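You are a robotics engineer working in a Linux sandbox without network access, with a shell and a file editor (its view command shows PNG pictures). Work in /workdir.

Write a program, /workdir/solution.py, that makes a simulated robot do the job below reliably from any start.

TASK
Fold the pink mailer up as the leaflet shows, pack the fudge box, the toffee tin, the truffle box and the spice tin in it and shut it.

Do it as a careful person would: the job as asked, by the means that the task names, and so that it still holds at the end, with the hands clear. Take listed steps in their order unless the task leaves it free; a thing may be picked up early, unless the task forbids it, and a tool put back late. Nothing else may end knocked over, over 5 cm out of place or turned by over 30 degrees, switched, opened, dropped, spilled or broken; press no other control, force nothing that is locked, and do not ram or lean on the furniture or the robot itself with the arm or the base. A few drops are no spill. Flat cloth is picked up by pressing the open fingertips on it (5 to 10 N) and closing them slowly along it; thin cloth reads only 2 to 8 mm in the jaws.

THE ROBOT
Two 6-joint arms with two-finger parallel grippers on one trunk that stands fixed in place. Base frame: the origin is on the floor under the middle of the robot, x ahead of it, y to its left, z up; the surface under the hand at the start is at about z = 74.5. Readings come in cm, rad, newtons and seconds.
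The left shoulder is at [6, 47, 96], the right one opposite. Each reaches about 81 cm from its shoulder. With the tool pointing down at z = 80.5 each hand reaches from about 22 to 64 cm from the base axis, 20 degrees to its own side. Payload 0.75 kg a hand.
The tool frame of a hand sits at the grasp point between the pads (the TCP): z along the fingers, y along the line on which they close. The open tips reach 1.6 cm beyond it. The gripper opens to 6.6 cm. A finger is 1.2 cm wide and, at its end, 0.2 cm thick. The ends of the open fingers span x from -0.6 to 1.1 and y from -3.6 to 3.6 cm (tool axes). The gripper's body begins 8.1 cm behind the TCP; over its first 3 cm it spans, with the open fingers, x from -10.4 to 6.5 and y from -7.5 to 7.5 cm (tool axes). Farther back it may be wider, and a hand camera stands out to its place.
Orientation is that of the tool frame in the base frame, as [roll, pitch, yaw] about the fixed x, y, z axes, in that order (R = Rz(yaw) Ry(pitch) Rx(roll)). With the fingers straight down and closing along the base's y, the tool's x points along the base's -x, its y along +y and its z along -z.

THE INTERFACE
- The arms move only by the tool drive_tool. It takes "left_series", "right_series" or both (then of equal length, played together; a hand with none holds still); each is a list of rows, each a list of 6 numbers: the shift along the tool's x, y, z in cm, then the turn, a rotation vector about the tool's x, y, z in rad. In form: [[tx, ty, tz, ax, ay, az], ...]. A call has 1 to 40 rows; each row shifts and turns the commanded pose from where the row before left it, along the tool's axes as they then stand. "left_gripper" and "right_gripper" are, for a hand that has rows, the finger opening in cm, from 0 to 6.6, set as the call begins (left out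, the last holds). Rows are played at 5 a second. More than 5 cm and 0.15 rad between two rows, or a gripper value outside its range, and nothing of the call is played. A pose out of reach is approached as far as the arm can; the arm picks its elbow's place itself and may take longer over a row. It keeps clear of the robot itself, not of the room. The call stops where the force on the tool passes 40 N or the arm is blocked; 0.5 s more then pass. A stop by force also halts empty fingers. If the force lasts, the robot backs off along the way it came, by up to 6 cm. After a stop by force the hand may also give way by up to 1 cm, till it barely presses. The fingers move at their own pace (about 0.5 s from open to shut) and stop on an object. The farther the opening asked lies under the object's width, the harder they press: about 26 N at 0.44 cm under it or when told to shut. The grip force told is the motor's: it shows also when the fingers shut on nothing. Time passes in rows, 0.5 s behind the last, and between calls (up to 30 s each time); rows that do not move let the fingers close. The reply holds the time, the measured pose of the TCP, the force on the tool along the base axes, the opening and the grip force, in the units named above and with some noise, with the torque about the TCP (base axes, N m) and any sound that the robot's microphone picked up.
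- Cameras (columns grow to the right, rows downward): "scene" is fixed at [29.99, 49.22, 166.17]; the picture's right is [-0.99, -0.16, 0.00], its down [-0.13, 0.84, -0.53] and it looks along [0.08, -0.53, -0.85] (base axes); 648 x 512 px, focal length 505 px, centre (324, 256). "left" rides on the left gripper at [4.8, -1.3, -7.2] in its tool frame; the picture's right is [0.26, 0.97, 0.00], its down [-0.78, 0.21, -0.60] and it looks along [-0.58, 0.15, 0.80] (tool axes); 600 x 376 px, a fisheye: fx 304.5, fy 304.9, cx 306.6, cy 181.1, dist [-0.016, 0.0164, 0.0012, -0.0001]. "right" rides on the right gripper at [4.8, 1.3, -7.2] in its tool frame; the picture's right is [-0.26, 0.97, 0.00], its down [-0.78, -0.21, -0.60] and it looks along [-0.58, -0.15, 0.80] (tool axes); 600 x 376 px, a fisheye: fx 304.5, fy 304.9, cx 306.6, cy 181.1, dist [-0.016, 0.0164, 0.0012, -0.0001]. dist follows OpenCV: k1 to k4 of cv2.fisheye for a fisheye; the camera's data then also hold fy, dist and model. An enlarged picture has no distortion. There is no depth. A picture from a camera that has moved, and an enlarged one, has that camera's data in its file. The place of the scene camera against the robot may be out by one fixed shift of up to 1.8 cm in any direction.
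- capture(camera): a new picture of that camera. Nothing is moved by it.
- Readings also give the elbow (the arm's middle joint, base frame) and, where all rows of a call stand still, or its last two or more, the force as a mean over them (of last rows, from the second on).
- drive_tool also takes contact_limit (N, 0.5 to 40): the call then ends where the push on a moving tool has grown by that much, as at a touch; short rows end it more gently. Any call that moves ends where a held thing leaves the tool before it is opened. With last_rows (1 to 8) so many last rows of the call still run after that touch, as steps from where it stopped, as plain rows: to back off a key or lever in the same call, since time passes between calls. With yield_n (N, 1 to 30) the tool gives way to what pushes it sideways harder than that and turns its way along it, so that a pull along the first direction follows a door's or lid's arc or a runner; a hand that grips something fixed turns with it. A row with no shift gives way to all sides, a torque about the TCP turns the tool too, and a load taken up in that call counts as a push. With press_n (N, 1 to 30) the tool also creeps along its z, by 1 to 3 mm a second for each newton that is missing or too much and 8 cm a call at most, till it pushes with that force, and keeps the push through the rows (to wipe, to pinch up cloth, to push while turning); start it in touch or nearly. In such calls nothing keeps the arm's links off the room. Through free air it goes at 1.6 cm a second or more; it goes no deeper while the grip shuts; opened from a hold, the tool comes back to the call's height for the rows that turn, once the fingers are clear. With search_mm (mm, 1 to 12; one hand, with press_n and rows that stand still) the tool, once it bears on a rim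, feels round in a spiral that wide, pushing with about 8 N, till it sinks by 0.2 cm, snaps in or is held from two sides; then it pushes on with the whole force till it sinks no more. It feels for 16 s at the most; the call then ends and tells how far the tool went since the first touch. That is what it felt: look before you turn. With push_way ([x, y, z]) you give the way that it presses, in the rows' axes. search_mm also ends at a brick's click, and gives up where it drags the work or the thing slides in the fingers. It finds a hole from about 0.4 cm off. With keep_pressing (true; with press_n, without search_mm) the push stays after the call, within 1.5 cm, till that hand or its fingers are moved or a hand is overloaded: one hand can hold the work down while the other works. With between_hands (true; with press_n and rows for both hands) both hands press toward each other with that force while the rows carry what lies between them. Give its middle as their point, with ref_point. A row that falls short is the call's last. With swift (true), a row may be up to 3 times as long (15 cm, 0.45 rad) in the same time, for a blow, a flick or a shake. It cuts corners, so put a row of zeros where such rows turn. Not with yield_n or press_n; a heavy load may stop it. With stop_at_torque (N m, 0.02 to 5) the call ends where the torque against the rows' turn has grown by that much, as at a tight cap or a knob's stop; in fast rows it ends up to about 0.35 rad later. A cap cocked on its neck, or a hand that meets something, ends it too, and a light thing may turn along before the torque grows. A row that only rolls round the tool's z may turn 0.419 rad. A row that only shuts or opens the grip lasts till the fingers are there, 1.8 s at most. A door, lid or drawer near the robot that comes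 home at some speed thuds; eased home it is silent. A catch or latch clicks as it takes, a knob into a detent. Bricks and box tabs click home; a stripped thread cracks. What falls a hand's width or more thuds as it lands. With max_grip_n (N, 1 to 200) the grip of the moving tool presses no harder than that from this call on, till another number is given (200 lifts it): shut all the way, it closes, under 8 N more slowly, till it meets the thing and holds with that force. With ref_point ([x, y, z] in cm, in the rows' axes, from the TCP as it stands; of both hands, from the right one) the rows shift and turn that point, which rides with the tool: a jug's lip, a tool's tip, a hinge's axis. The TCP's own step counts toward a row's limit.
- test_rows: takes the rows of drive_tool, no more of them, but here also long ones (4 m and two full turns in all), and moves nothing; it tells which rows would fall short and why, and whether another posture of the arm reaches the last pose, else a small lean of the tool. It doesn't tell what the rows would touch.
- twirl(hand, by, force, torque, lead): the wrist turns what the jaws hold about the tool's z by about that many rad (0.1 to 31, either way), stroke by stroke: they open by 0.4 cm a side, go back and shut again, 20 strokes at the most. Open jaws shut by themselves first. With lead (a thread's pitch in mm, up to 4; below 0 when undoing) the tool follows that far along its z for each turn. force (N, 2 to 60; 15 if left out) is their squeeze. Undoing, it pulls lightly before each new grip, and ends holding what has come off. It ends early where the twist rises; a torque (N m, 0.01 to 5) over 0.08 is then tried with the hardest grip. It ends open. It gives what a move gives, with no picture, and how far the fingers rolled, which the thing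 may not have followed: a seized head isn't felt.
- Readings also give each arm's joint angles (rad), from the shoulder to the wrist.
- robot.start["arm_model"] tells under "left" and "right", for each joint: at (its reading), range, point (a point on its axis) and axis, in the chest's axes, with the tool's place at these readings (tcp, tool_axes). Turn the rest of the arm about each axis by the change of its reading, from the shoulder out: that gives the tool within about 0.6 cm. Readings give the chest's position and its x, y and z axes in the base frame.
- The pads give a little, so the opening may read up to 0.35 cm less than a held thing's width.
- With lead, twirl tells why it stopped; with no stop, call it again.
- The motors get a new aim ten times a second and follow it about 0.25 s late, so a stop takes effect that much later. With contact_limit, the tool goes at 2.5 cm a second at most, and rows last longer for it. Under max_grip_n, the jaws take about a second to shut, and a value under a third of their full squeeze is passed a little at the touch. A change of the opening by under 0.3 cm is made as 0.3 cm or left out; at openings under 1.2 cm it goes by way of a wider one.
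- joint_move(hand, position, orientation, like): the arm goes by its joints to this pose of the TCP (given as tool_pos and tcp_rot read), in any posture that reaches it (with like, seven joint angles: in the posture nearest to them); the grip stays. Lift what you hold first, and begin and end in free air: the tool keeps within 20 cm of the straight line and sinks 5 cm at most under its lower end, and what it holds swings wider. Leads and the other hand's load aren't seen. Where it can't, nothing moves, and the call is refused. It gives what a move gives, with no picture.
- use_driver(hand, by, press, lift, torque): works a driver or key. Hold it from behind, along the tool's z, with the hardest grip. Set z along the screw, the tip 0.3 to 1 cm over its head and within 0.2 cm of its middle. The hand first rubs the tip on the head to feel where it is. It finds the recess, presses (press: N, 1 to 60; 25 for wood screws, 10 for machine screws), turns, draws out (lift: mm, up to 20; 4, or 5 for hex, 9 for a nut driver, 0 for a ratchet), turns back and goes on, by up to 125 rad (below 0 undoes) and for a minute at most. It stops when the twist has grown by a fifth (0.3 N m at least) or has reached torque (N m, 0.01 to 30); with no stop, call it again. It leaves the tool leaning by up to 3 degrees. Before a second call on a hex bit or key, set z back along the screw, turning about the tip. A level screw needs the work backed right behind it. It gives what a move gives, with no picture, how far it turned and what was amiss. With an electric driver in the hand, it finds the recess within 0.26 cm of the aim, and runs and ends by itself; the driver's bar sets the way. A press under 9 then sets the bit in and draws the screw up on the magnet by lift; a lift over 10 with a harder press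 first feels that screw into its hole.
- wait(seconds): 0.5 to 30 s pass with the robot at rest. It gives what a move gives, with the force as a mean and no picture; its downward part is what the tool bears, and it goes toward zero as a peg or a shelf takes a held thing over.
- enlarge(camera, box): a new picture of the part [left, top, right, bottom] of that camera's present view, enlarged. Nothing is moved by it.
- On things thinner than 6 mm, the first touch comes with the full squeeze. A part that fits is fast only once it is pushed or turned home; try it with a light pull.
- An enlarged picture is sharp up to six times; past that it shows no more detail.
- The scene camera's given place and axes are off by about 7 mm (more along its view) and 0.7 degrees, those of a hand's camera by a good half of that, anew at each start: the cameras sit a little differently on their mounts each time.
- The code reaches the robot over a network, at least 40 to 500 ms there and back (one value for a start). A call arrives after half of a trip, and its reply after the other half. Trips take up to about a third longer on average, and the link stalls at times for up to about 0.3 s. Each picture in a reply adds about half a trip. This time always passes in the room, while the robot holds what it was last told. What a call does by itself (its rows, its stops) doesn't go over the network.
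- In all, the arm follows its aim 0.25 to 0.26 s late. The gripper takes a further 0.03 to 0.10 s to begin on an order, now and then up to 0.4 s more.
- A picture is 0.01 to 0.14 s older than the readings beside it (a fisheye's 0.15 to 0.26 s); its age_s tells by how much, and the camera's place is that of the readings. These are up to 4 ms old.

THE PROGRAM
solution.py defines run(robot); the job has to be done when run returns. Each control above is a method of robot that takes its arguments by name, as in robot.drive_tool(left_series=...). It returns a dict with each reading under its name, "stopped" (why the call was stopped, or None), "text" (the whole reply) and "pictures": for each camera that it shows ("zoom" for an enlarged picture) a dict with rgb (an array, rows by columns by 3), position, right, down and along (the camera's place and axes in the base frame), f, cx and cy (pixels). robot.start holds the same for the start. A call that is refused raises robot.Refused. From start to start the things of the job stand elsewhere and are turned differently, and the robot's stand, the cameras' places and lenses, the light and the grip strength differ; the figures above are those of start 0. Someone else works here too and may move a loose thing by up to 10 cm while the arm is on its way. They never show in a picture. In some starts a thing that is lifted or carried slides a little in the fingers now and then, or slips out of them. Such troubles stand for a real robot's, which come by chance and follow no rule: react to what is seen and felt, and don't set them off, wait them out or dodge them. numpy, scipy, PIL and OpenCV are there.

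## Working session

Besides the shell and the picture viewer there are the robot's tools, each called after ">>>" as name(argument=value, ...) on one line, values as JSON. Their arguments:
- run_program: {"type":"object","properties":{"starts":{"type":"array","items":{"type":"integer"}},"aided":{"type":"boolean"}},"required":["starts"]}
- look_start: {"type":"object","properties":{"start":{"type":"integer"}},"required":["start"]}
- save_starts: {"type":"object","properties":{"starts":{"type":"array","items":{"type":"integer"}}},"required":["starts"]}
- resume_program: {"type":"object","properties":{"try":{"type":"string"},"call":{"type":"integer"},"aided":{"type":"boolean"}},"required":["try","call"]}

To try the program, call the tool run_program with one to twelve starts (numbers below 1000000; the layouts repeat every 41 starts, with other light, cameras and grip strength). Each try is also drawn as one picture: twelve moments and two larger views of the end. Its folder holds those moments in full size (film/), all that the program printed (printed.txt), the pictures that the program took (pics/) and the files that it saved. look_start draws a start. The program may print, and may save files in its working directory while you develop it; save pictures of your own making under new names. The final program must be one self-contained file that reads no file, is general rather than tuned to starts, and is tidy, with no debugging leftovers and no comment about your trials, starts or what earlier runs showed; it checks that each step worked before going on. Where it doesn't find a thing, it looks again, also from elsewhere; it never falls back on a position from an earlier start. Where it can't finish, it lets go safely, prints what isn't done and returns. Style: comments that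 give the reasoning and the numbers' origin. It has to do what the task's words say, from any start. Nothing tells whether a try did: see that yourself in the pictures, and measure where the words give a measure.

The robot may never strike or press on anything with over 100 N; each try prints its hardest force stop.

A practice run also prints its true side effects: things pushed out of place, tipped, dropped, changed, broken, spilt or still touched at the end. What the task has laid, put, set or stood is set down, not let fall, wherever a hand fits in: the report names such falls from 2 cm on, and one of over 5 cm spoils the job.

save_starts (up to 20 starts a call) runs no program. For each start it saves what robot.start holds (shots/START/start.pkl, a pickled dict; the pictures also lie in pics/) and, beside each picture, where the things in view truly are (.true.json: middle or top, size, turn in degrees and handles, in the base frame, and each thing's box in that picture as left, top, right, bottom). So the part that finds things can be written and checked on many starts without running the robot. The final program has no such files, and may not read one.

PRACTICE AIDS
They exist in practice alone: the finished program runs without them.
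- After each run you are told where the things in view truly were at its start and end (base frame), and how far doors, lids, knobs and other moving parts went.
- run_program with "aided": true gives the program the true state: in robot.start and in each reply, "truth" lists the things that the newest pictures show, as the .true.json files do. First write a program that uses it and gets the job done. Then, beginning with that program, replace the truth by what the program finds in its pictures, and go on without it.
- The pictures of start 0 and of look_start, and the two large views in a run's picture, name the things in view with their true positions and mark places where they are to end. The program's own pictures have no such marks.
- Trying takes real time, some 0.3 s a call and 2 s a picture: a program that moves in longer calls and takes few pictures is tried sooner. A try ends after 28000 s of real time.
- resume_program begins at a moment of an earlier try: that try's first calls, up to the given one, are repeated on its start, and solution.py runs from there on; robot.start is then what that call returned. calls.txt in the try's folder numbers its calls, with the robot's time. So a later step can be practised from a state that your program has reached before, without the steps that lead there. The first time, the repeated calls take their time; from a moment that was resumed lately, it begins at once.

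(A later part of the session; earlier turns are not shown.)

```bash
cd /workdir; cat src/6_fold.py
```

```text
# ----------------------------------------------------------------------------------- folding

# A crease springs back to about half of the angle that it was bent to, so each is bent well past
# its place. Way points are given for the left side and mirrored.
FLOOR_SPOTS = np.array([(1, -3), (3, -3), (3, -7), (-3.5, -7)])
AT_SLAB = SLAB_FACE + HALF_DEPTH + CARD / 2             # x of the mailer when its back wall lies against the slab
SHOULDER_DOWN, SHOULDER_PLAY = np.eye(6)[1], 0.045      # rad between the aims at which it sinks and rises
# Tilt, lean along the edge and swivel of the hand in the two goes of a pry.
PRY_STYLES = (((20, 15, 12), (40, 15, 15)), ((13, 20, 25), (33, 10, 10)), ((13, 10, 10), (25, 20, 15)))


def mirror(side, points):
    return np.array(points, float) * (1, side, 1)[:np.shape(points)[-1]]


def scoop(out, tilt, along, finger):
    """Axes of an open hand whose given finger lies toward out and lowest, leaning along the edge too."""
    level = np.c_[finger * np.cross(Z, out), finger * out, -Z]
    return rot(out, -along) @ rot(np.cross(Z, out), tilt) @ level


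def from_front(tilt, lean_about_u=0):
    """Closing along v and leaning toward the front wall, the camera's bracket away from the lid."""
    return rot(X, -lean_about_u) @ rot(Y, -tilt) @ DOWN @ rot(Z, 180)


def chain_of(side, angles):
    return {on_side(side, part): angle for part, angle in zip(('outer', 'top', 'inner'), angles)}


class Folder(Eyes):
    """The moves that make a tray of the flat blank."""

    attempt = 0

    def angle(self, part, side=0):
        return self.mailer.angles[on_side(side, part) if side else part]

    def point(self, panel, angles, point):
        return card_point(panel, {**self.mailer.angles, **angles}, point)

    def until(self, done, move, failure, tries=5):
        """Makes the move and looks, till it is seen to be done."""
        for attempt in range(tries):
            if done():
                return
            self.attempt = attempt
            try:
                move()
            except Setback as setback:
                print('Trying again:', setback)
                self.recover()
            self.look()
        if not done():
            raise GiveUp(failure)

    def recover(self):
        """Opens the fingers off whatever they pinch and draws the hands back."""
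        for arm in self.arms:
            arm.load_radius = 0.0
            try:
                self.play({arm: arm.q[None]}, {arm: arm.opening + 1.5}, max_grip_n=200)
                self.withdraw([arm], back=5, up=1)
            except Setback:
                pass

    def either_hand(self, planner):
        """The better of the two hands' plans; the hands take turns at being favoured."""
        return min((planner(arm) for arm in self.arms),
                   key=lambda plan: plan.cost + 0.3 * (plan.arm is self.arms[self.attempt // 2 % 2]) * (self.attempt > 1))

    def release(self, plan):
        if plan.holder is not None:
            self.withdraw([self.other(plan.arm)], up=3)

    def perform(self, plan, step):
        self.begin(plan)
        self.follow({plan.arm: plan.stroke}, step)
        self.release(plan)

    # Getting under the flat card.

    def pry_plan(self, arm, u, v, height, shape, spots):
        """Two goes at an edge: the first leaves it a little off the table, so that the second, with the
        finger laid flatter, slides under it."""
        edge, out, strokes = np.array([u, v * arm.side, 0]), arm.side * Y, []
        points = edge + [0.9 * out + 3 * Z, 0.7 * out + 0.7 * Z, height * Z - 1.6 * out]
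        for (i, styles), finger, way in itertools.product(enumerate(PRY_STYLES), (1, -1), (1, -1)):
            axes = [rot(Z, way * swivel) @ scoop(out, tilt, way * along, finger) for tilt, along, swivel in styles]
            corners = [tip(finger, grip) - 0.5 * np.sign(each[2, 0]) * X for each in axes for grip in (OPEN, OPEN, 3.6)]
            strokes.append(Stroke([*points, *points], np.repeat(axes, 3, 0), corners, OPEN,
                                  cost=0.2 * ((i - self.attempt) % len(PRY_STYLES))))
        return self.plan(arm, strokes, [{}, {}, shape] * 2, mirror(arm.side, spots), bare=7.2, sink=1.3)

    def pry(self, plan, span, height):
        self.begin(plan)
        self.lift_edge(plan.arm, plan.stroke[:2], span, height)
        self.approach({plan.arm: plan.stroke[3:]})
        self.lift_edge(plan.arm, plan.stroke[3:5], span, height - 1)
        self.release(plan)

    def lift_edge(self, arm, stroke, span, height):
        """Lifts a flat panel, span from its crease, by friction on its cut edge.

        The lower corner of one finger is set on the table and closed against the edge with a weak grip,
        which keeps the push even while the hand rises along the edge's arc. The table's pressure is dosed
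        with the shoulder joint alone, since friction hides such small forces from the readings.
        """
        out = self.mailer.axes @ (arm.side * Y)

        def corner_height(q):
            position, axes = pose_of(arm.side, q)
            return (position + axes @ stroke.tips[0])[2] - TABLE

        self.follow({arm: stroke}, 1)
        slack = (arm.commanded - arm.measured)[1]
        sinking = (corner_height(arm.q) - corner_height(arm.q + 1e-3 * SHOULDER_DOWN)) / 1e-3
        touch = np.outer(np.linspace(0.25, 1, 4), SHOULDER_DOWN) * (corner_height(arm.q) + 0.9) / sinking
        self.play({arm: arm.commanded + arm.errors[:6] + touch}, raw=True)
        position, axes = arm.pose()
        inward = np.linspace(arm.q, joints_for(arm.side, position - 1.1 * out, axes), 3)[1:]
        self.play({arm: inward + (slack + 0.01) * SHOULDER_DOWN}, {arm: 1.6}, hold=3, raw=True, max_grip_n=4.5)
        lead = (arm.commanded - arm.measured) * (1 - SHOULDER_DOWN)
        self.play({arm: [arm.q + lead + (slack + 0.007) * SHOULDER_DOWN]}, hold=0, raw=True)
        lead = (arm.commanded - arm.measured) * (1 - SHOULDER_DOWN) + (slack - SHOULDER_PLAY) * SHOULDER_DOWN
        (position, axes), rise = arm.pose(), np.linspace(0, height, int(height / 0.35) + 1)[:, None]
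        arc = joints_for(arm.side, position + 1.15 * rise * Z - (span - np.sqrt(span ** 2 - rise ** 2)) * out, axes)
        self.play({arm: np.r_[[arm.q + 0.015 * SHOULDER_DOWN], arc] + lead}, hold=0, raw=True)
        position, axes = arm.pose()
        self.play({arm: arm.line([(position + 1.5 * (out + Z), axes)], 1)}, {arm: OPEN}, hold=0, max_grip_n=200)

    def tilt_plan(self, arm, part, u, root, course, spots):
        """Pinches a raised wing or ear at u and swings the stiffer panel that carries it off the table.

        course gives rows of the creases' angles, each with the share of its bend that the part then keeps.
        """
        side, panel, strokes = arm.side, on_side(arm.side, part), []
        index, course = NAMES.index(panel), [({}, 1), *course]
        entry = np.array([self.point(panel, {panel: self.angle(panel) - 15}, (u, side * (root + out), -0.8)) for out in (8.5, 7.4, 3.5)])
        entry[:, 2] = np.maximum(entry[:, 2], (2.5, 0.45, 0.45))
        for bend in (45, 53, 61):
            shapes = [{**angles, panel: share * bend} for angles, share in course]
            frames = [panel_frames({**self.mailer.angles, **shape})[0] for shape in shapes]
            held = [self.point(panel, shape, (u, side * (root + 2.3), CARD / 2)) for shape in shapes]
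            swings = [np.degrees(rotvec(frame[PARENT[index]] @ frames[0][PARENT[index]].T)[1]) for frame in frames]
            for swivel, slip in itertools.product(range(-40, 41, 10), (0, 0.3, 0.6)):       # the pads can turn on the card
                axes = [frames[0][PARENT[index]] @ lean(side, 44) @ rot(Y, swivel)] * 3
                axes += [frame[index] @ lean(side, 89) @ rot(Y, swivel - slip * swing) for frame, swing in zip(frames, swings)]
                strokes.append(Stroke([*entry, *held], axes, [tip(side, 4.5)] * 3 + [tip()] * len(held), [4.5] * 3 + [0] * len(held),
                                      cost=0.01 * (abs(swivel) + bend - 45 + slip * np.abs(swings).max())))
        return self.plan(arm, strokes, [{}] * 3 + shapes, mirror(side, spots), bare=6)

    def tilt(self, plan):
        self.begin(plan)
        self.follow({plan.arm: plan.stroke[:4]}, 0.8, hold=2)
        if plan.arm.opening < 0.08:
            raise Setback('the card is not between the fingers')
        self.follow({plan.arm: plan.stroke[3:]})
        self.let_go([plan.arm], 3.5, back=6)
        self.release(plan)

    def lift_by(self, part, u, root, rim, course, pry_spots, tilt_spots, rests):
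        """The next move toward getting a panel off the table by one of its two wings or ears, which reach
        from root to rim. rests are the angles at which its creases and, last, that part then stay."""
        def is_raised(arm):
            return self.point(on_side(arm.side, part), {}, (u, rim * arm.side, 0))[2] > 0.7

        def planner(arm):
            tilting = self.tilt_plan(arm, part, u, root, course, tilt_spots)
            if is_raised(arm):
                return tilting._replace(cost=tilting.cost - 0.1 * self.angle(part, arm.side))
            prying = self.pry_plan(arm, u, rim, 3.2, {on_side(arm.side, part): 40}, pry_spots)
            return prying._replace(cost=prying.cost + tilting.cost + 1)

        plan = self.either_hand(planner)
        if is_raised(plan.arm):
            self.hopes = {**rests[0], on_side(plan.arm.side, part): rests[1]}
            self.tilt(plan)
        else:
            self.hopes = {on_side(plan.arm.side, part): 22}
            self.pry(plan, rim - root, 3.2)

    def lift_lid(self):
        """On the way the wing is straightened and the lid bent back a little, out of the side walls' way."""
        course = [({'back': max(back, self.angle('back')), 'lid': lid}, share) for back, lid, share in
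                  ((20, 0, 1), (40, 0, 0.8), (62, 0, 0.4), (85, 0, 0), (105, 0, -0.3), (128, -5, -0.5), (90, -22, -0.5), (62, -8, -0.15))]
        self.lift_by('wing', 17.8, 8.15, 13.05, course, [(17.6, v) for v in (3, 0, -3, -6)] + [(14, -3)],
                     [(3, -3), (-3.5, -7), (3, -12), (2, -17.5)], ({'back': 48, 'lid': -5}, -5))

    def raise_back_wall(self):
        self.until(lambda: self.angle('back') > 35 and max(self.angle('wing', 1), self.angle('wing', -1)) < 9,
                   self.lift_lid, 'the lid does not stay up', 10)

    # Front wall and ears.

    def working_place(self):
        """Far enough from the slab for a hand at the front wall, square to the robot and clear of the boards."""
        start, ends = self.mailer.vector()[:3], np.array([(u, v, 0.5) for u in (-6, 0, 6) for v in (-21.5, 21.5)])

        def cost(place):
            way = min(self.room.gap(Mailer(*pose).to_base(ends)).min() for pose in np.linspace(start, place, 5)[1:])
            return (crowding(self.room.gap(Mailer(*place).to_base(ends)).min() - 2.5) + crowding(way)
                    + np.abs(place - (35.5, 0, 0)) @ (0.05, 0.02, 0.01))

        return min(np.array(list(itertools.product((35.5, 37), range(-12, 9, 2), range(-12, 13, 6)))), key=cost)

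    def drag(self, place):
        """Both hands press on the flat side walls and slide the mailer."""
        spots = {arm: self.descent(Stroke([(1, 17.5 * arm.side, CARD)], self.mailer.axes.T @ DOWN), 10) for arm in self.arms}
        self.approach(spots)
        self.follow(spots, 0.8)
        start = self.mailer.vector()[:3]
        pull = 3 * unit(np.r_[(place - start)[:2], 1e-6]) - 10 * Z
        self.play({arm: loaded(arm.side, self.carried(arm, spot, place, 0.8, 2.3), pull, tip()) for arm, spot in spots.items()})
        self.mailer = Mailer(*place, self.mailer.angles)
        self.withdraw(self.arms, up=3)

    def carried(self, arm, stroke, place, step=1.0, turn=5.0):
        """Rows in which the hand keeps the stroke's last pose on the mailer while that goes to place."""
        start = self.mailer.vector()[:3]
        count = int(max(np.linalg.norm((place - start)[:2]) / step, abs(place[2] - start[2]) / turn)) + 2
        poses = [stroke.pose(Mailer(*pose), -1) for pose in np.linspace(start, place, count)]
        return joints_for(arm.side, *(np.array(part) for part in zip(*poses)))

    def settle(self):
        place = self.working_place()
        self.until(lambda: (np.abs(self.mailer.vector()[:3] - place) < (2, 3, 7)).all(), lambda: self.drag(place),
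                   'the mailer does not slide to its working place')

    def bend_front_plan(self, arm):
        """One open finger hooks under the front wall's edge and pushes the wall over."""
        front, v = self.angle('front'), 4.5 * arm.side
        below = min(1.7, self.point('front', {}, (-11.48, v, 0))[2] - 0.4)

        def under(angle):
            return self.point('front', {'front': angle}, (-11.48, v, 0)) + (0.22 * below + 0.25, 0, -0.97 * below)

        swings = [front] + [swing for swing in range(25, 122, 12) if swing > front + 5]
        points = [under(front) + (-1.3, 0, 2), under(front) - 1.2 * X]
        points += [under(swing) if swing < 77 else self.point('front', {'front': swing}, (-9.9, v, 0)) for swing in swings]
        points += [self.point('front', {'front': swing}, (-9.9, v, -0.8)) for swing in (95, 70, 50)] + [(-10.3, v, 8)]
        shapes = [{'front': swing} for swing in (front, front, *swings, 95, 70, 56, 56)]
        strokes = [Stroke(points, scoop(-X, tilt, along, finger), tip(finger, OPEN), OPEN, cost=0.1 * (tilt < 10))
                   for finger in (1, -1) for along in range(-30, 31, 10) for tilt in (13, 7)]
        return self.plan(arm, strokes, shapes, mirror(arm.side, [(3, -3), (3, -7)]), bare=7.2)

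    def lift_front(self):
        if self.angle('front') > 9:
            self.hopes = {'front': 56}
            self.perform(self.either_hand(self.bend_front_plan), 1.1)
        else:
            self.lift_by('front ear', -8.4, 9.0, 14.23, [({'front': front}, 1) for front in (15, 31, 46, 23)],
                         FLOOR_SPOTS, FLOOR_SPOTS, ({'front': 14}, 22))

    def raise_front_wall(self):
        self.until(lambda: self.angle('front') > 42, self.lift_front, 'the front wall does not stay up', 10)

    def fold_ear(self, arm, part):
        """The shut fingers come behind an ear and push it round till it lies against its wall."""
        side, ear, sense = arm.side, on_side(arm.side, part), 1 if part == 'back ear' else -1
        now = self.mailer.angles[ear]
        # Angle, height on the wall, distance from the ear's crease, distance behind it.
        table = [(now, 3.2, 8, 2), (now, 3.2, 4, 1.6)]
        table += [(swing, np.interp(swing, (20, 100), (3, 1.7)), np.interp(swing, (60, 110), (3.8, 4.3)), 0.2)
                  for swing in np.linspace(now + 5, 170, 9)]
        table += [(swing, 2, 4.3, 0.2) for swing in (130, 100, 70)] + [(60, 4, 8, 1.5)]
        points = [self.point(ear, {ear: swing}, (sense * (HALF_DEPTH + up), side * (9 + out), -behind)) for swing, up, out, behind in table]
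        shapes = [{ear: max(row[0], 85) if i > 10 else row[0]} for i, row in enumerate(table)]
        strokes = [Stroke(points, [lean(side, tilt, 90 + sense * np.interp(row[0], (30, 150), (first, then)), roll) for row in table])
                   for tilt in (52, 40, 30) for first in (0, 15) for then in (0, -20, -40) for roll in (0, 90, -90)]
        self.hopes = {ear: 85, part.split()[0]: self.angle(part.split()[0])}
        self.perform(self.plan(arm, strokes, shapes, mirror(side, [(0, -3), (0, -7), (2, -13)])), 1.2)

    def fold_ears(self):
        for arm, part in itertools.product(self.arms, ('back ear', 'front ear')):
            self.until(lambda: self.angle(part, arm.side) > 68, lambda: self.fold_ear(arm, part), 'an ear does not stay folded')

    # Side walls.

    def rim_of_side(self, side):
        return self.point(on_side(side, 'inner'), {}, (0, 21.35 * side, 0))

    def lift_side(self, arm):
        """Bends a side wall in over the floor. It has to stay steep: once front and back wall stand, the
        ears would pin a flat wall to the table, whereas a steep one pushes them in."""
        side = arm.side
        if self.rim_of_side(side)[2] < 0.9:
            self.hopes = chain_of(side, (6, 8, 3))
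            return self.pry(self.pry_plan(arm, 0, 21.35, 5, chain_of(side, (20, 10, 10)), [(0, -3), (0, 0), (0, 3)]), 9, 5)
        # The fingertips' v and w, and the three creases.
        table = np.array([(23.5, 2.5, 6, 8, 3), (23, 0.5, 6, 8, 3), (20.3, 0.5, 6, 8, 3), (19, 1.7, 10, 12, 4), (17.5, 4, 18, 25, 10),
                          (15, 6.5, 25, 38, 16), (12.5, 7, 52, 30, 15), (10.5, 4.8, 76, 12, 16), (6.4, 3.7, 128, 10, 16),
                          (10, 4.5, 85, 10, 16), (13.5, 4.2, 53, 10, 16), (20, 6, 53, 10, 16)])
        strokes = [Stroke(np.c_[0 * table[:, 0], side * table[:, 0], table[:, 1]], lean(side, tilt, bearing, roll), cost=0.01 * abs(tilt - 42))
                   for tilt in (35, 42, 49) for bearing in (60, 75, 90) for roll in (0, 180)]
        self.hopes = chain_of(side, (55, 10, 15))
        self.perform(self.plan(arm, strokes, [chain_of(side, row[2:]) for row in table], mirror(side, [(0, -3), (0, -6), (-3, -3), (3, -3)]), bare=6), 1.1)

    def raise_sides(self):
        for arm in self.arms:
            self.until(lambda: self.angle('outer', arm.side) > 38, lambda: self.lift_side(arm), 'a side wall does not come up', 8)

    def front_grasp(self, v, axes):
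        """The stroke that takes the front wall between the fingers and stands it upright."""
        u = min(self.point('front', {}, (-11.5, v, 0))[0] + 2, -HALF_DEPTH)
        return Stroke([(u, v, 2.1) - 6.5 * axes[:, 2], (u, v, 2.1), (-HALF_DEPTH, v, 2.1)], axes, grips=(OPEN, OPEN, 0))

    def grasp(self, arm, stroke):
        self.approach({arm: stroke}, park=True)
        self.follow({arm: stroke[:2]}, 1.5)
        self.follow({arm: stroke[1:]}, 0.6, hold=3)
        if not 0.08 < arm.opening < 1.6:
            raise Setback('the wall is not between the fingers')

    def carry(self, arm, stroke, place):
        self.play({arm: self.carried(arm, stroke, place)})
        self.mailer = Mailer(*place, self.mailer.angles)

    def carry_margin(self, arm, stroke, place):
        rows = self.carried(arm, stroke, place)
        return joint_margin(rows).min() if np.abs(np.diff(rows, axis=0)).max() < 1 else -1

    def nearest_turn(self, yaw):
        return self.mailer.yaw + (yaw - self.mailer.yaw + 180) % 360 - 180

    def turn(self, x, yaw):
        """Slides the mailer by its front wall to x on the middle line, turned to yaw."""
        near = self.nearest_turn(yaw)
        options = [(arm, self.front_grasp(v, lean(1, 0, 90, roll)), np.array([x, 0, goal]))
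                   for arm in self.arms for v in (-4, 4) for roll in (90, -90) for goal in (near - 360, near, near + 360)
                   if abs(goal - self.mailer.yaw) < 230]
        arm, stroke, place = max(options, key=lambda option: self.carry_margin(*option))
        self.hopes = {'front': self.angle('front')}
        self.grasp(arm, stroke)
        self.carry(arm, stroke, place)
        self.let_go([arm], OPEN)

    def turn_to(self, x, yaw, within):
        self.until(lambda: (np.abs(self.mailer.vector()[:3] - (x, 0, self.nearest_turn(yaw))) < within).all(),
                   lambda: self.turn(x, yaw), 'the mailer cannot be turned')

    def is_locked(self, side):
        """An outer wall whose tabs are not in their slots springs far back."""
        return self.angle('outer', side) > 80 and self.angle('top', side) + self.angle('inner', side) > 165

    def roll_in(self, arm, side, midway):
        """Raises a side wall, rolls its inner half over the ears and squeezes the tabs into their slots.

        The inner finger drags the inner wall down while the outer one, leaning on the outer wall, keeps
        that upright; the squeeze comes low down, where it swings the tabs home.
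        """
        # The inner fingertip's v and w, tilt, opening, inward push, and the three creases.
        table = np.array([
            (19, 7, 45, 0, 0, 50, 10, 15), (15, 7, 45, 0, 0, 50, 10, 15), (12.5, 7.7, 45, 0, 1, 55, 30, 15), (10, 8.4, 45, 0, 2, 70, 35, 12),
            (10, 8.4, 45, 3.7, 2, 70, 35, 12), (8, 8.3, 45, 3.7, 3, 90, 35, 12), (6.8, 7.3, 44, 3.7, 4, 90, 50, 15),
            (6.2, 5.9, 30, 3.7, 4, 90, 75, 20), (5.8, 4.5, 14, 3.7, 3, 90, 90, 30), (5.7, 3.3, 3, 3.7, 2, 90, 90, 45),
            (6.4, 2.8, 0, 3, 1, 90, 90, 55), (6.4, 0.9, 0, 3, 1, 90, 90, 65), (8.4, 1.2, 0, 1, 0, 90, 88, 88)])
        v, w, tilts, grips, pushes = table[:, :5].T
        strokes = [Stroke(np.c_[1.6 + 0 * v, side * v, w],
                          [from_front(np.interp(tilt, (10, 32), (last, first)), side * tilt) for tilt in tilts],
                          [tip(side, grip) for grip in grips], grips, np.outer(pushes, -side * Y), 0.01 * abs(last - first))
                   for first in (0, 7, 14, 21, 28) for last in (21, 28, 35)]
        plan = self.plan(arm, strokes, [chain_of(side, row[5:]) for row in table], bare=9.5, beside=self.other(arm).q)
        self.hopes = chain_of(side, (90, 82, 98))
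        self.approach({arm: plan.stroke})
        self.follow({arm: plan.stroke[:4]}, 1)
        midway()
        self.follow({arm: plan.stroke[3:]}, 1)
        self.set_grip([arm], 0, hold=4)
        self.let_go([arm], 4, back=8)

    def seat(self, arm, side):
        """Presses the rolled wall's top down, so that the tabs sit fully in their slots."""
        spots = [Stroke([(-2.5, 8.5 * side, 6.4)], rot(Y, -tilt) @ DOWN @ rot(Z, roll), cost=0.01 * abs(tilt - 22))
                 for tilt in (12, 22, 32) for roll in (90, -90, 180)]
        descent = self.descent(self.plan(arm, spots, [{}], bare=3.5, beside=self.other(arm).q).stroke, 18)
        self.hopes = chain_of(side, (90, 91, 89))
        self.approach({arm: descent})
        self.follow({arm: descent}, 0.8, hold=2)
        self.withdraw([arm], up=3)

    def lock_side(self, holder, side, midway=lambda: None):
        self.look(holder)
        self.roll_in(self.other(holder), side, midway)
        self.look(holder)
        if self.angle('outer', side) > 80 and self.angle('top', side) + self.angle('inner', side) > 150:
            self.seat(self.other(holder), side)

    def back_against_slab(self):
        position, axes = pose_of(1, self.left.goal)
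        hold = Stroke([(position - self.mailer.origin) @ self.mailer.axes], self.mailer.axes.T @ axes, tips=0)
        self.carry(self.left, hold, np.array([AT_SLAB, self.mailer.origin[1], self.nearest_turn(180)]))
        self.mailer = self.mailer.folded({'back': 90})
        for _ in range(2):
            self.push([self.left], -10 * X - 4 * Z, hold=2)

    def lock_at_slab(self):
        """Front and back wall must both stand upright while the first side is rolled in, and only one hand
        is free to hold: so it pinches the front wall and backs the back wall against the slab, the last
        bit of the way only when the side wall has passed the edge of the lid's wing."""
        self.turn_to(35, 180, (4, 4, 20))
        near, clear = (np.array([x, 0, self.nearest_turn(180)]) for x in (AT_SLAB + 1.4, 33))
        stroke = self.front_grasp(-5.5, lean(-1, 15, 90, -90))
        self.hopes = {'front': 90}
        self.grasp(self.left, stroke)
        try:
            self.carry(self.left, stroke, near)
            self.hopes = {'front': 90, 'back': 79}
            self.mailer = self.mailer.folded(self.hopes)
            self.lock_side(self.left, 1, self.back_against_slab)
        except Setback:
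            self.let_go([self.right], self.right.opening + 2)
            raise
        finally:        # at the slab it overhangs the table's edge, so it is never let go there
            self.travel({self.right: self.parking(self.right)})
            self.carry(self.left, stroke, clear)
            self.hopes = {**self.hopes, 'front': 85, 'back': 85}
        self.let_go([self.left], OPEN)

    def lock_second_side(self):
        """The finished wall keeps front and back upright now, and is a handle for the other hand."""
        self.turn_to(33, 180, (2.5, 4, 12))
        handle = np.array([-1.5, 9, 3.4])
        self.grasp(self.right, Stroke([handle - 6 * from_front(25)[:, 2], handle, handle], from_front(25), grips=(4, 4, 0)))
        self.push([self.right], -6 * Z)
        self.lock_side(self.right, -1)
        self.let_go([self.right], 4)

    def lock_sides(self):
        self.until(lambda: self.is_locked(1), self.lock_at_slab, 'the first side wall does not lock')
        self.until(lambda: self.is_locked(-1), self.lock_second_side, 'the second side wall does not lock')
```

```bash
cd /workdir; cat src/7_close.py src/5_look.py
```

```text
# -------------------------------------------------------------------------- packing, shutting

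class Job(Folder):
    """Packs the tray and shuts its lid."""

    def pick(self, arm, item):
        along, width, options = item.leans[0], item.size[1], []
        top, item.top = item.top, None
        for yaw in np.arange(0, 360, 15) if item.is_round else item.yaw + np.array([0, 180]):
            axes = rot(Z, yaw) @ from_front(along)
            position = top - (item.size[2] - 0.8) * Z - axes @ tip()
            q = joints_for(arm.side, position, axes)
            centres, radii = arm.balls(q[None], OPEN)
            room = np.minimum(self.mailer.gap(centres), self.fixed_gap(arm, q[None], centres)) - radii
            options.append((crowding(room.min()) + crowding(12 * joint_margin(q)) + 0.05 * np.abs(q - arm.q).sum(), position, axes))
        _, position, axes = min(options, key=lambda option: option[0])
        self.travel({arm: (position + 6 * Z, axes)}, {arm: OPEN})
        self.play({arm: arm.line([(position, axes)], 1.5)})
        self.set_grip([arm], 0, hold=5, max_grip_n=8)       # a carton takes no more
        arm.load_radius = item.size[0] / 2 + 0.5
        self.check_load(arm, item)
        self.play({arm: arm.line([(position + 8 * Z, axes)], 2)})

    @staticmethod
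    def check_load(arm, item):
        if abs(arm.opening - item.size[1]) > 0.6:
            raise Setback(f'the {item.name} is not in the hand')

    def put(self, arm, item):
        """A box goes in tilted, as the finger beside the wall needs room, and settles when the hand opens."""
        along, tilt = item.leans
        axes, berth = from_front(along, -item.side * tilt), np.array([*item.berth, 1.1 + np.sin(np.radians(tilt)) * item.size[1] / 2])
        stroke = Stroke([berth + (-1.5, 0, 7.5), berth + 2.5 * Z, berth], axes)
        self.approach({arm: stroke}, park=True)
        self.check_load(arm, item)
        self.follow({arm: stroke}, 1)
        self.check_load(arm, item)
        arm.load_radius = 0.0
        self.set_grip([arm], item.size[1] + 0.6)
        position, axes = arm.pose()
        self.play({arm: arm.line([(position - back * axes[:, 2] + back / 2 * Z, axes) for back in (2, 6)], 1.5)}, max_grip_n=200)
        item.packed = True

    def pack_item(self, item):
        arm = self.left if item.side > 0 else self.right
        self.find_item(arm, item)
        self.pick(arm, item)
        self.put(arm, item)

    def pack(self):
        self.turn_to(40, 0, (3, 4, 12))
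        for item in self.room.items:
            self.until(lambda: item.packed, lambda: self.pack_item(item), f'the {item.name} is not packed')

    def wing_grasp(self, side, lid, wing, tilt, back):
        """Point and axes of a pinch on a wing from the lid's far end, tilted outward and drawn back."""
        turns, shifts = panel_frames({**self.mailer.angles, 'lid': lid, on_side(side, 'wing'): wing})
        panel, fingers = NAMES.index(on_side(side, 'wing')), rot(Z, 12 * side) @ -X
        axes = rot(np.cross(fingers, Z), tilt) @ tool_axes(fingers, -side * Z)
        return turns[panel] @ ((19.6, 10.25 * side, CARD / 2) - back * fingers) + shifts[panel], turns[panel] @ axes

    def fold_wings(self):
        """Both hands pinch the wings, fold them and lead them down between the side walls."""
        lid, strokes = self.angle('lid'), {}
        for arm in self.arms:
            wing = self.angle('wing', arm.side)
            # Lid, wing, tilt, distance drawn back, opening.
            table = [(lid, wing, 0, 5, 3), (lid, wing, 0, 0, 3), (lid, wing, 0, 0, 0)]
            table += [(lid, wing + share * (96 - wing), 10 * share ** 2, 0, 0) for share in np.linspace(0, 1, 8)[1:]]
            table += [(swing, np.interp(swing, (35, 58), (96, 91)), 10, 0, 0) for swing in np.linspace(lid, 68, 8)[1:]]
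            table += [(59, 93, 10, 0, 0), (50, 94, 10, 0, 0), (50, 94, 10, 0, 2.5), (44, 90, 10, 3, 2.5), (44, 90, 10, 11, 2.5)]
            strokes[arm] = Stroke(*zip(*(self.wing_grasp(arm.side, *row[:4]) for row in table)), grips=[row[4] for row in table])
        self.hopes = {'lid': 31, 'left wing': 82, 'right wing': 82}
        self.approach(strokes)
        self.follow({arm: stroke[:3] for arm, stroke in strokes.items()}, 1, hold=2)
        if min(arm.opening for arm in self.arms) < 0.08:
            raise Setback('a wing is not between the fingers')
        self.follow({arm: stroke[2:] for arm, stroke in strokes.items()}, 0.8)

    def push_flap(self, table):
        """The right hand's front finger goes through rows of lid, flap, distance from the flap's crease,
        lean, opening and push, while the left hand's fingers behind the back wall keep the tray in place."""
        lid, flap, along, tilts, grips, pushes = np.array(table, float).T
        shapes = [{'lid': a, 'flap': b} for a, b in zip(lid, flap)]
        inward = pushes[:, None] * np.array([rot(Y, -swing) @ -X for swing in lid + flap])
        stroke = Stroke([self.point('flap', shape, (FLAP_ROOT + d, -2.5, -0.1)) for shape, d in zip(shapes, along)],
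                        [lean(-1, tilt, 0) for tilt in tilts], [tip(-np.sign(lean(-1, 0, 0)[0, 1]), grip) for grip in grips], grips, inward)
        stops = [Stroke([(6.8, 1.5, 3.5)], lean(1, tilt, bearing, roll), cost=0.01 * (abs(tilt - 55) + abs(bearing - 112)))
                 for tilt in (48, 55, 62) for bearing in (104, 112, 120) for roll in (0, 180)]
        stop = self.plan(self.left, stops, [{}], beside=joints_for(-1, *stroke.pose(self.mailer, len(table) // 2))).stroke
        point, axes = stop.points[0], stop.axes[0]
        arrival = Stroke([point + 2 * X - 3 * axes[:, 2], point + 2 * X, point], axes)
        self.approach({self.left: arrival, self.right: stroke})
        self.follow({self.left: arrival}, 0.8)
        self.follow({self.right: stroke, self.left: Stroke([point] * len(table), axes, loads=-np.outer(inward[:, 0].clip(0), X))}, 1)
        self.withdraw([self.right], up=5)
        self.follow({self.left: arrival[::-1]})

    def crease_flap(self):
        """With the wings resting on the side walls the lid does not give way, so the flap's crease does."""
        lid, flap = self.angle('lid'), self.angle('flap')
        self.hopes = {'flap': 65, 'lid': lid}
        self.push_flap([(lid, flap - 18, 4.7, 8, OPEN, 0), (lid, flap, 4.7, 8, OPEN, 0), (lid, max(flap, 30), 4.6, 8, OPEN, 1),
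                        (lid + 1, 60, 4.5, 12, OPEN, 2), (lid + 1, 80, 4.3, 15, OPEN, 4), (lid + 2, 100, 4.1, 20, OPEN, 5),
                        (lid + 3, 116, 4, 25, OPEN, 6), (lid + 2, 95, 4.1, 20, OPEN, 1), (lid, 70, 4.4, 14, OPEN, 0), (lid, 40, 5, 10, OPEN, 0)])

    def press_wings_in(self):
        """Each half-open hand sits astride a corner of the lid, squeezes the wing in and carries the lid down."""
        lid, grip, strokes = self.angle('lid'), 3.4, {}
        # Lid, wing, distance out and up from the corner, push inward and downward.
        table = [(lid, 82, 2, 2.5, 0, 0), (lid, 82, 1, 0.7, 0, 0), (lid, 82, 0.5, 0.3, 0, 0), (lid, 85, 0, 0.2, 2, 0),
                 (lid, 88, 0, 0, 4, 0), (lid, 90, 0, 0, 6, 0), (lid + 1, 90, 0, 0, 6, 1)]
        table += [(swing, 90, 0, 0, 5.5, 2) for swing in np.linspace(lid + 3, 68, 12)]
        table += [(68, 88, 0, 0, 3, 2), (68, 88, 0, 0, 0, 2), (68, 88, 1.2, 0, 0, 2), (68, 88, 1.2, 0, 0, 0), (68, 88, 1.2, 3, 0, 0)]
        for arm in self.arms:
            side, wing, rows = arm.side, on_side(arm.side, 'wing'), []
            for swing, fold, out, up, squeeze, push in table:
                normal = rot(Y, -swing) @ X
                across = unit(2.1 * normal - side * np.sqrt(grip ** 2 - 2.1 ** 2) * Y)
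                axes = tool_axes(side * np.cross(across, X) * -1, across)
                axes = axes if axes[0, 0] < 0 else axes @ rot(Z, 180)
                point = self.point(wing, {'lid': swing, wing: fold}, (19.7, 10.35 * side, 0)) + out * side * Y + up * normal
                rows.append((point, axes, tip(-np.sign(axes[:, 1] @ across), grip), grip, -squeeze * side * Y - push * normal))
            strokes[arm] = Stroke(*zip(*rows))
        self.hopes = {'lid': 45, 'left wing': 86, 'right wing': 86}
        self.approach(strokes)
        self.follow(strokes, 0.55)

    def tuck_flap(self):
        """The front finger folds the flap under, and the rear one takes the lid down till the flap is inside."""
        lid = max(self.angle('lid'), 52)
        self.hopes = {'lid': 71, 'flap': 105}
        self.push_flap([(lid, 30, 4.2, 12, OPEN, 0), (lid, 60, 4.2, 15, OPEN, 0), (lid, 85, 4.1, 20, OPEN, 1), (lid + 1, 100, 4, 22, OPEN, 3),
                        (lid + 2, 110, 3.8, 25, OPEN, 4), (lid + 2, 110, 3.8, 25, 4.6, 4), (66, 110, 3.6, 24, 4.6, 4),
                        (75, 104, 2, 12, 4.6, 2), (86, 88, 0.2, 0, 4.6, 0)])

    def press_lid(self):
        stroke = Stroke([(-3.5, -2, 12), (-3.9, -2, 8), (-3.9, -2, 6.4), (-3.9, -2, 6.1), (-3.9, -2, 6.1)], lean(-1, 15, 60),
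                        loads=np.outer((0, 1, 2, 6, 14), -Z))
        self.hopes = {'lid': 91, 'flap': 89, 'left wing': 90, 'right wing': 90}
        self.approach({self.right: stroke}, park=True)
        self.follow({self.right: stroke}, 0.6, hold=3)
        self.withdraw([self.right], up=5)

    def work_on_lid(self):
        lid, flap = self.angle('lid'), self.angle('flap')
        if lid > 60 and flap > 85:
            self.press_lid()
        elif lid < 40 and min(self.angle('wing', 1), self.angle('wing', -1)) < 70:
            self.fold_wings()
        elif lid < 40:
            self.crease_flap() if flap < 50 else self.press_wings_in()
        else:
            self.tuck_flap()

    def shut(self):
        self.until(lambda: self.angle('lid') > 86, self.work_on_lid, 'the lid does not stay shut', 14)

    STAGES = ('calibrate', 'survey', 'raise_back_wall', 'settle', 'raise_front_wall', 'fold_ears', 'raise_sides',
              'lock_sides', 'pack', 'shut')


def run(robot):
    job = Job(robot)
    for i, stage in enumerate(Job.STAGES):
        try:
            getattr(job, stage)()
        except (GiveUp, Setback, robot.Refused) as reason:
            job.recover()
            print(f'Stopped: {reason}. Not done:', ', '.join(Job.STAGES[i:]).replace('_', ' '))
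            return

# ----------------------------------------------------------------------------------- looking

def viewpoint(arm, target, distance, tilt, bearing, roll=0):
    """Tool pose from which the camera sees the target just beyond the open fingertips."""
    axes = lean(arm.side, tilt, bearing, roll)
    return target - axes @ (distance * rot(Y, -19) @ Z + arm.mount[0]), axes


class Eyes(Hands):
    """Keeps the model of the mailer and of the things up to date."""

    def __init__(self, robot):
        super().__init__(robot)
        self.hopes = {}

    def view(self, arm):
        return View(arm, self.robot.capture(camera=arm.name)['pictures'][arm.name], self.other(arm))

    def can_go(self, arm, pose, room=3):
        q = joints_for(arm.side, *pose)
        return joint_margin(q) > 0.1 and self.gaps(arm, q[None], OPEN, joints_for(-arm.side, *self.parking(self.other(arm))))[0] > room

    def retire(self, poses):
        """Takes the open hands to poses in free air and makes sure of the robot's aim there."""
        self.travel(poses, dict.fromkeys(poses, OPEN))
        for arm in poses:
            if arm.adrift or arm.flipped or np.abs(arm.measured - arm.commanded - JOINT_LAG.mean(0)).max() > 0.05:
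                self.anchor(arm)

    def calibrate(self):
        """Finds the flat blank and, from views of it in unlike postures, how the joints' zeros and the
        cameras' mounts are off. That takes the fingertips' error from several millimetres to about one."""
        wide = np.r_[8.0, 8.0, 20.0] ** 2
        estimate = np.r_[self.mailer.vector(), np.zeros(24)]
        covariance = np.diag(np.r_[wide, np.full(len(CREASES), 0.1), ARM_ERRORS ** 2, ARM_ERRORS ** 2])
        # Target on the blank (u, v), distance, tilt, bearing, roll.
        postures = [((7, 14), 36, 0, 90, 0), ((6, 12), 22, 50, 90, 0), ((12, 11), 22, 35, 30, 0), ((8, 13), 20, 20, 60, -90),
                    ((14, 11), 24, 30, 45, 180), ((4, 13), 20, 25, 100, 90), ((12, 10), 26, 40, 70, 0)]
        good = dict.fromkeys(self.arms, 0)
        for turn, ((u, v), *posture) in enumerate(postures * 2):
            if turn >= len(postures) and min(good.values()) >= 4:
                break
            poses = {arm: viewpoint(arm, self.mailer.to_base((u, 0, 0)) + v * arm.side * Y, *posture) for arm in self.arms}
            poses = {arm: pose for arm, pose in poses.items() if self.can_go(arm, pose)}
            try:
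                self.retire({arm: poses.get(arm, self.parking(arm)) for arm in self.arms})
            except Setback:
                continue
            for arm in poses:
                view, results = self.view(arm), []
                for spread, reach in ((0, (0, 0)), (1, (12, 36))):      # where it was, else wherever it has been put
                    guess, prior = estimate.copy(), covariance.copy()
                    prior[:3, :3] += spread * np.diag(wide)
                    if spread or not good[arm]:
                        guess[:3] = locate([view], self.mailer, *reach).vector()[:3]
                    new, new_covariance, found = fit([view], guess, estimate, prior, (20, 14, 10, 7, 5, 3, 3))
                    surprise = (new - estimate) @ np.linalg.solve(prior, new - estimate)
                    results.append((found - 0.01 * surprise - 0.15 * spread, new, new_covariance))
                    view.place(arm.errors)
                merit, new, new_covariance = max(results, key=lambda result: result[0])
                if merit > 0.35:
                    estimate, covariance, good[arm] = new, new_covariance, good[arm] + 1
                    self.mailer = Mailer(*estimate[:3])
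                    for each in self.arms:
                        each.errors = estimate[errors_of(each.side)]
            if self.room.leaflet is None and any(good.values()):
                self.room.note_leaflet(self.mailer)
        if min(good.values()) < 3:
            raise GiveUp('the flat mailer was not found')

    def outlooks(self, arm, mailer, holder):
        """Poses from which the arm can look at the mailer, with the information that each would give."""
        moved = np.isin(EDGE_PANEL, [NAMES.index(name) for name in self.hopes] or EDGE_PANEL)
        target = (mailer.rim()[moved].mean(0) + mailer.to_base((2, 0, 3))) / 2
        poses = [viewpoint(arm, target, *posture) for posture in
                 itertools.product((27, 35), (15, 35, 52, 66), (15, 45, 75, 105, 135), (0, -90, 90, 180))]
        q = joints_for(arm.side, *(np.array(part) for part in zip(*poses)))
        beside = holder.q if holder else joints_for(-arm.side, *self.parking(self.other(arm)))
        near = np.abs(q - arm.q).max(1)
        usable = np.flatnonzero((joint_margin(q) > 0.1) & (self.gaps(arm, q, OPEN, beside) > 3))
        return [(poses[i], q[i], Camera(arm, q[i] - arm.errors[:6], [holder] * bool(holder)).information(mailer), 0.1 * near[i])
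                for i in usable]

    def vantage(self, holder, known):
        """The poses of the free hands that leave least doubt, given the inverse covariance known so far."""
        mailer, chosen = self.mailer.folded(self.hopes), {}
        options = {arm: self.outlooks(arm, mailer, holder) for arm in self.arms if arm is not holder}
        enough = np.r_[0.1, 0.1, 0.5, np.full(len(CREASES), 1.5)]
        for arm in [*options, *options]:        # each in turn, then once more in view of the other's choice
            fellow = chosen.get(self.other(arm))
            if options[arm]:
                q, information, costs = (np.array(part) for part in list(zip(*options[arm]))[1:])
                left = np.linalg.inv(known + information + (fellow[2] if fellow else 0)).diagonal(0, 1, 2)
                costs = costs + np.log1p(left / enough ** 2).sum(1)
                if fellow:
                    costs += 99 * (self.gaps(arm, q, OPEN, fellow[1]) < 3)
                chosen[arm] = options[arm][costs.argmin()]
        return {arm: chosen[arm][0] if arm in chosen else self.parking(arm) for arm in options}

    def look(self, holder=None):
        """Fits the mailer to new pictures, from further places as long as they leave it in doubt."""
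        views, errors = [], np.r_[self.left.errors, self.right.errors]
        known = np.diag(doubts(self.mailer, self.hopes) ** -2)
        for turn in range(4):
            poses = self.vantage(holder, known)
            try:
                self.retire(poses)
            except Setback:
                pass
            new = [self.view(arm) for arm in poses]
            known = known + sum(view.information(self.mailer.folded(self.hopes)) for view in new)
            views = views[-2:] + new
            sighting = self.interpret(views, errors)
            if sighting.found > 0.4 and (sighting.doubts.max() < 4 or turn):
                self.mailer, self.hopes = sighting.mailer, {}
                return
        raise GiveUp('the mailer cannot be made out')

    def interpret(self, views, errors):
        sighting = interpret(views, self.mailer, self.hopes, errors, False)
        return sighting if sighting.found > 0.4 else interpret(views, self.mailer, self.hopes, errors, True)

    def survey(self):
        """Finds the things on their boards."""
        views = {arm: [] for arm in self.arms}
        for x, y, tilt, bearing in ((38, 36, 0, 90), (46, 36, 15, 20)):
            self.retire({arm: viewpoint(arm, np.array([x, y * arm.side, TABLE]), 36, tilt, bearing) for arm in self.arms})
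            for arm in self.arms:
                views[arm].append(self.view(arm))
        self.find_items(views)
        self.room.note_boards()
```

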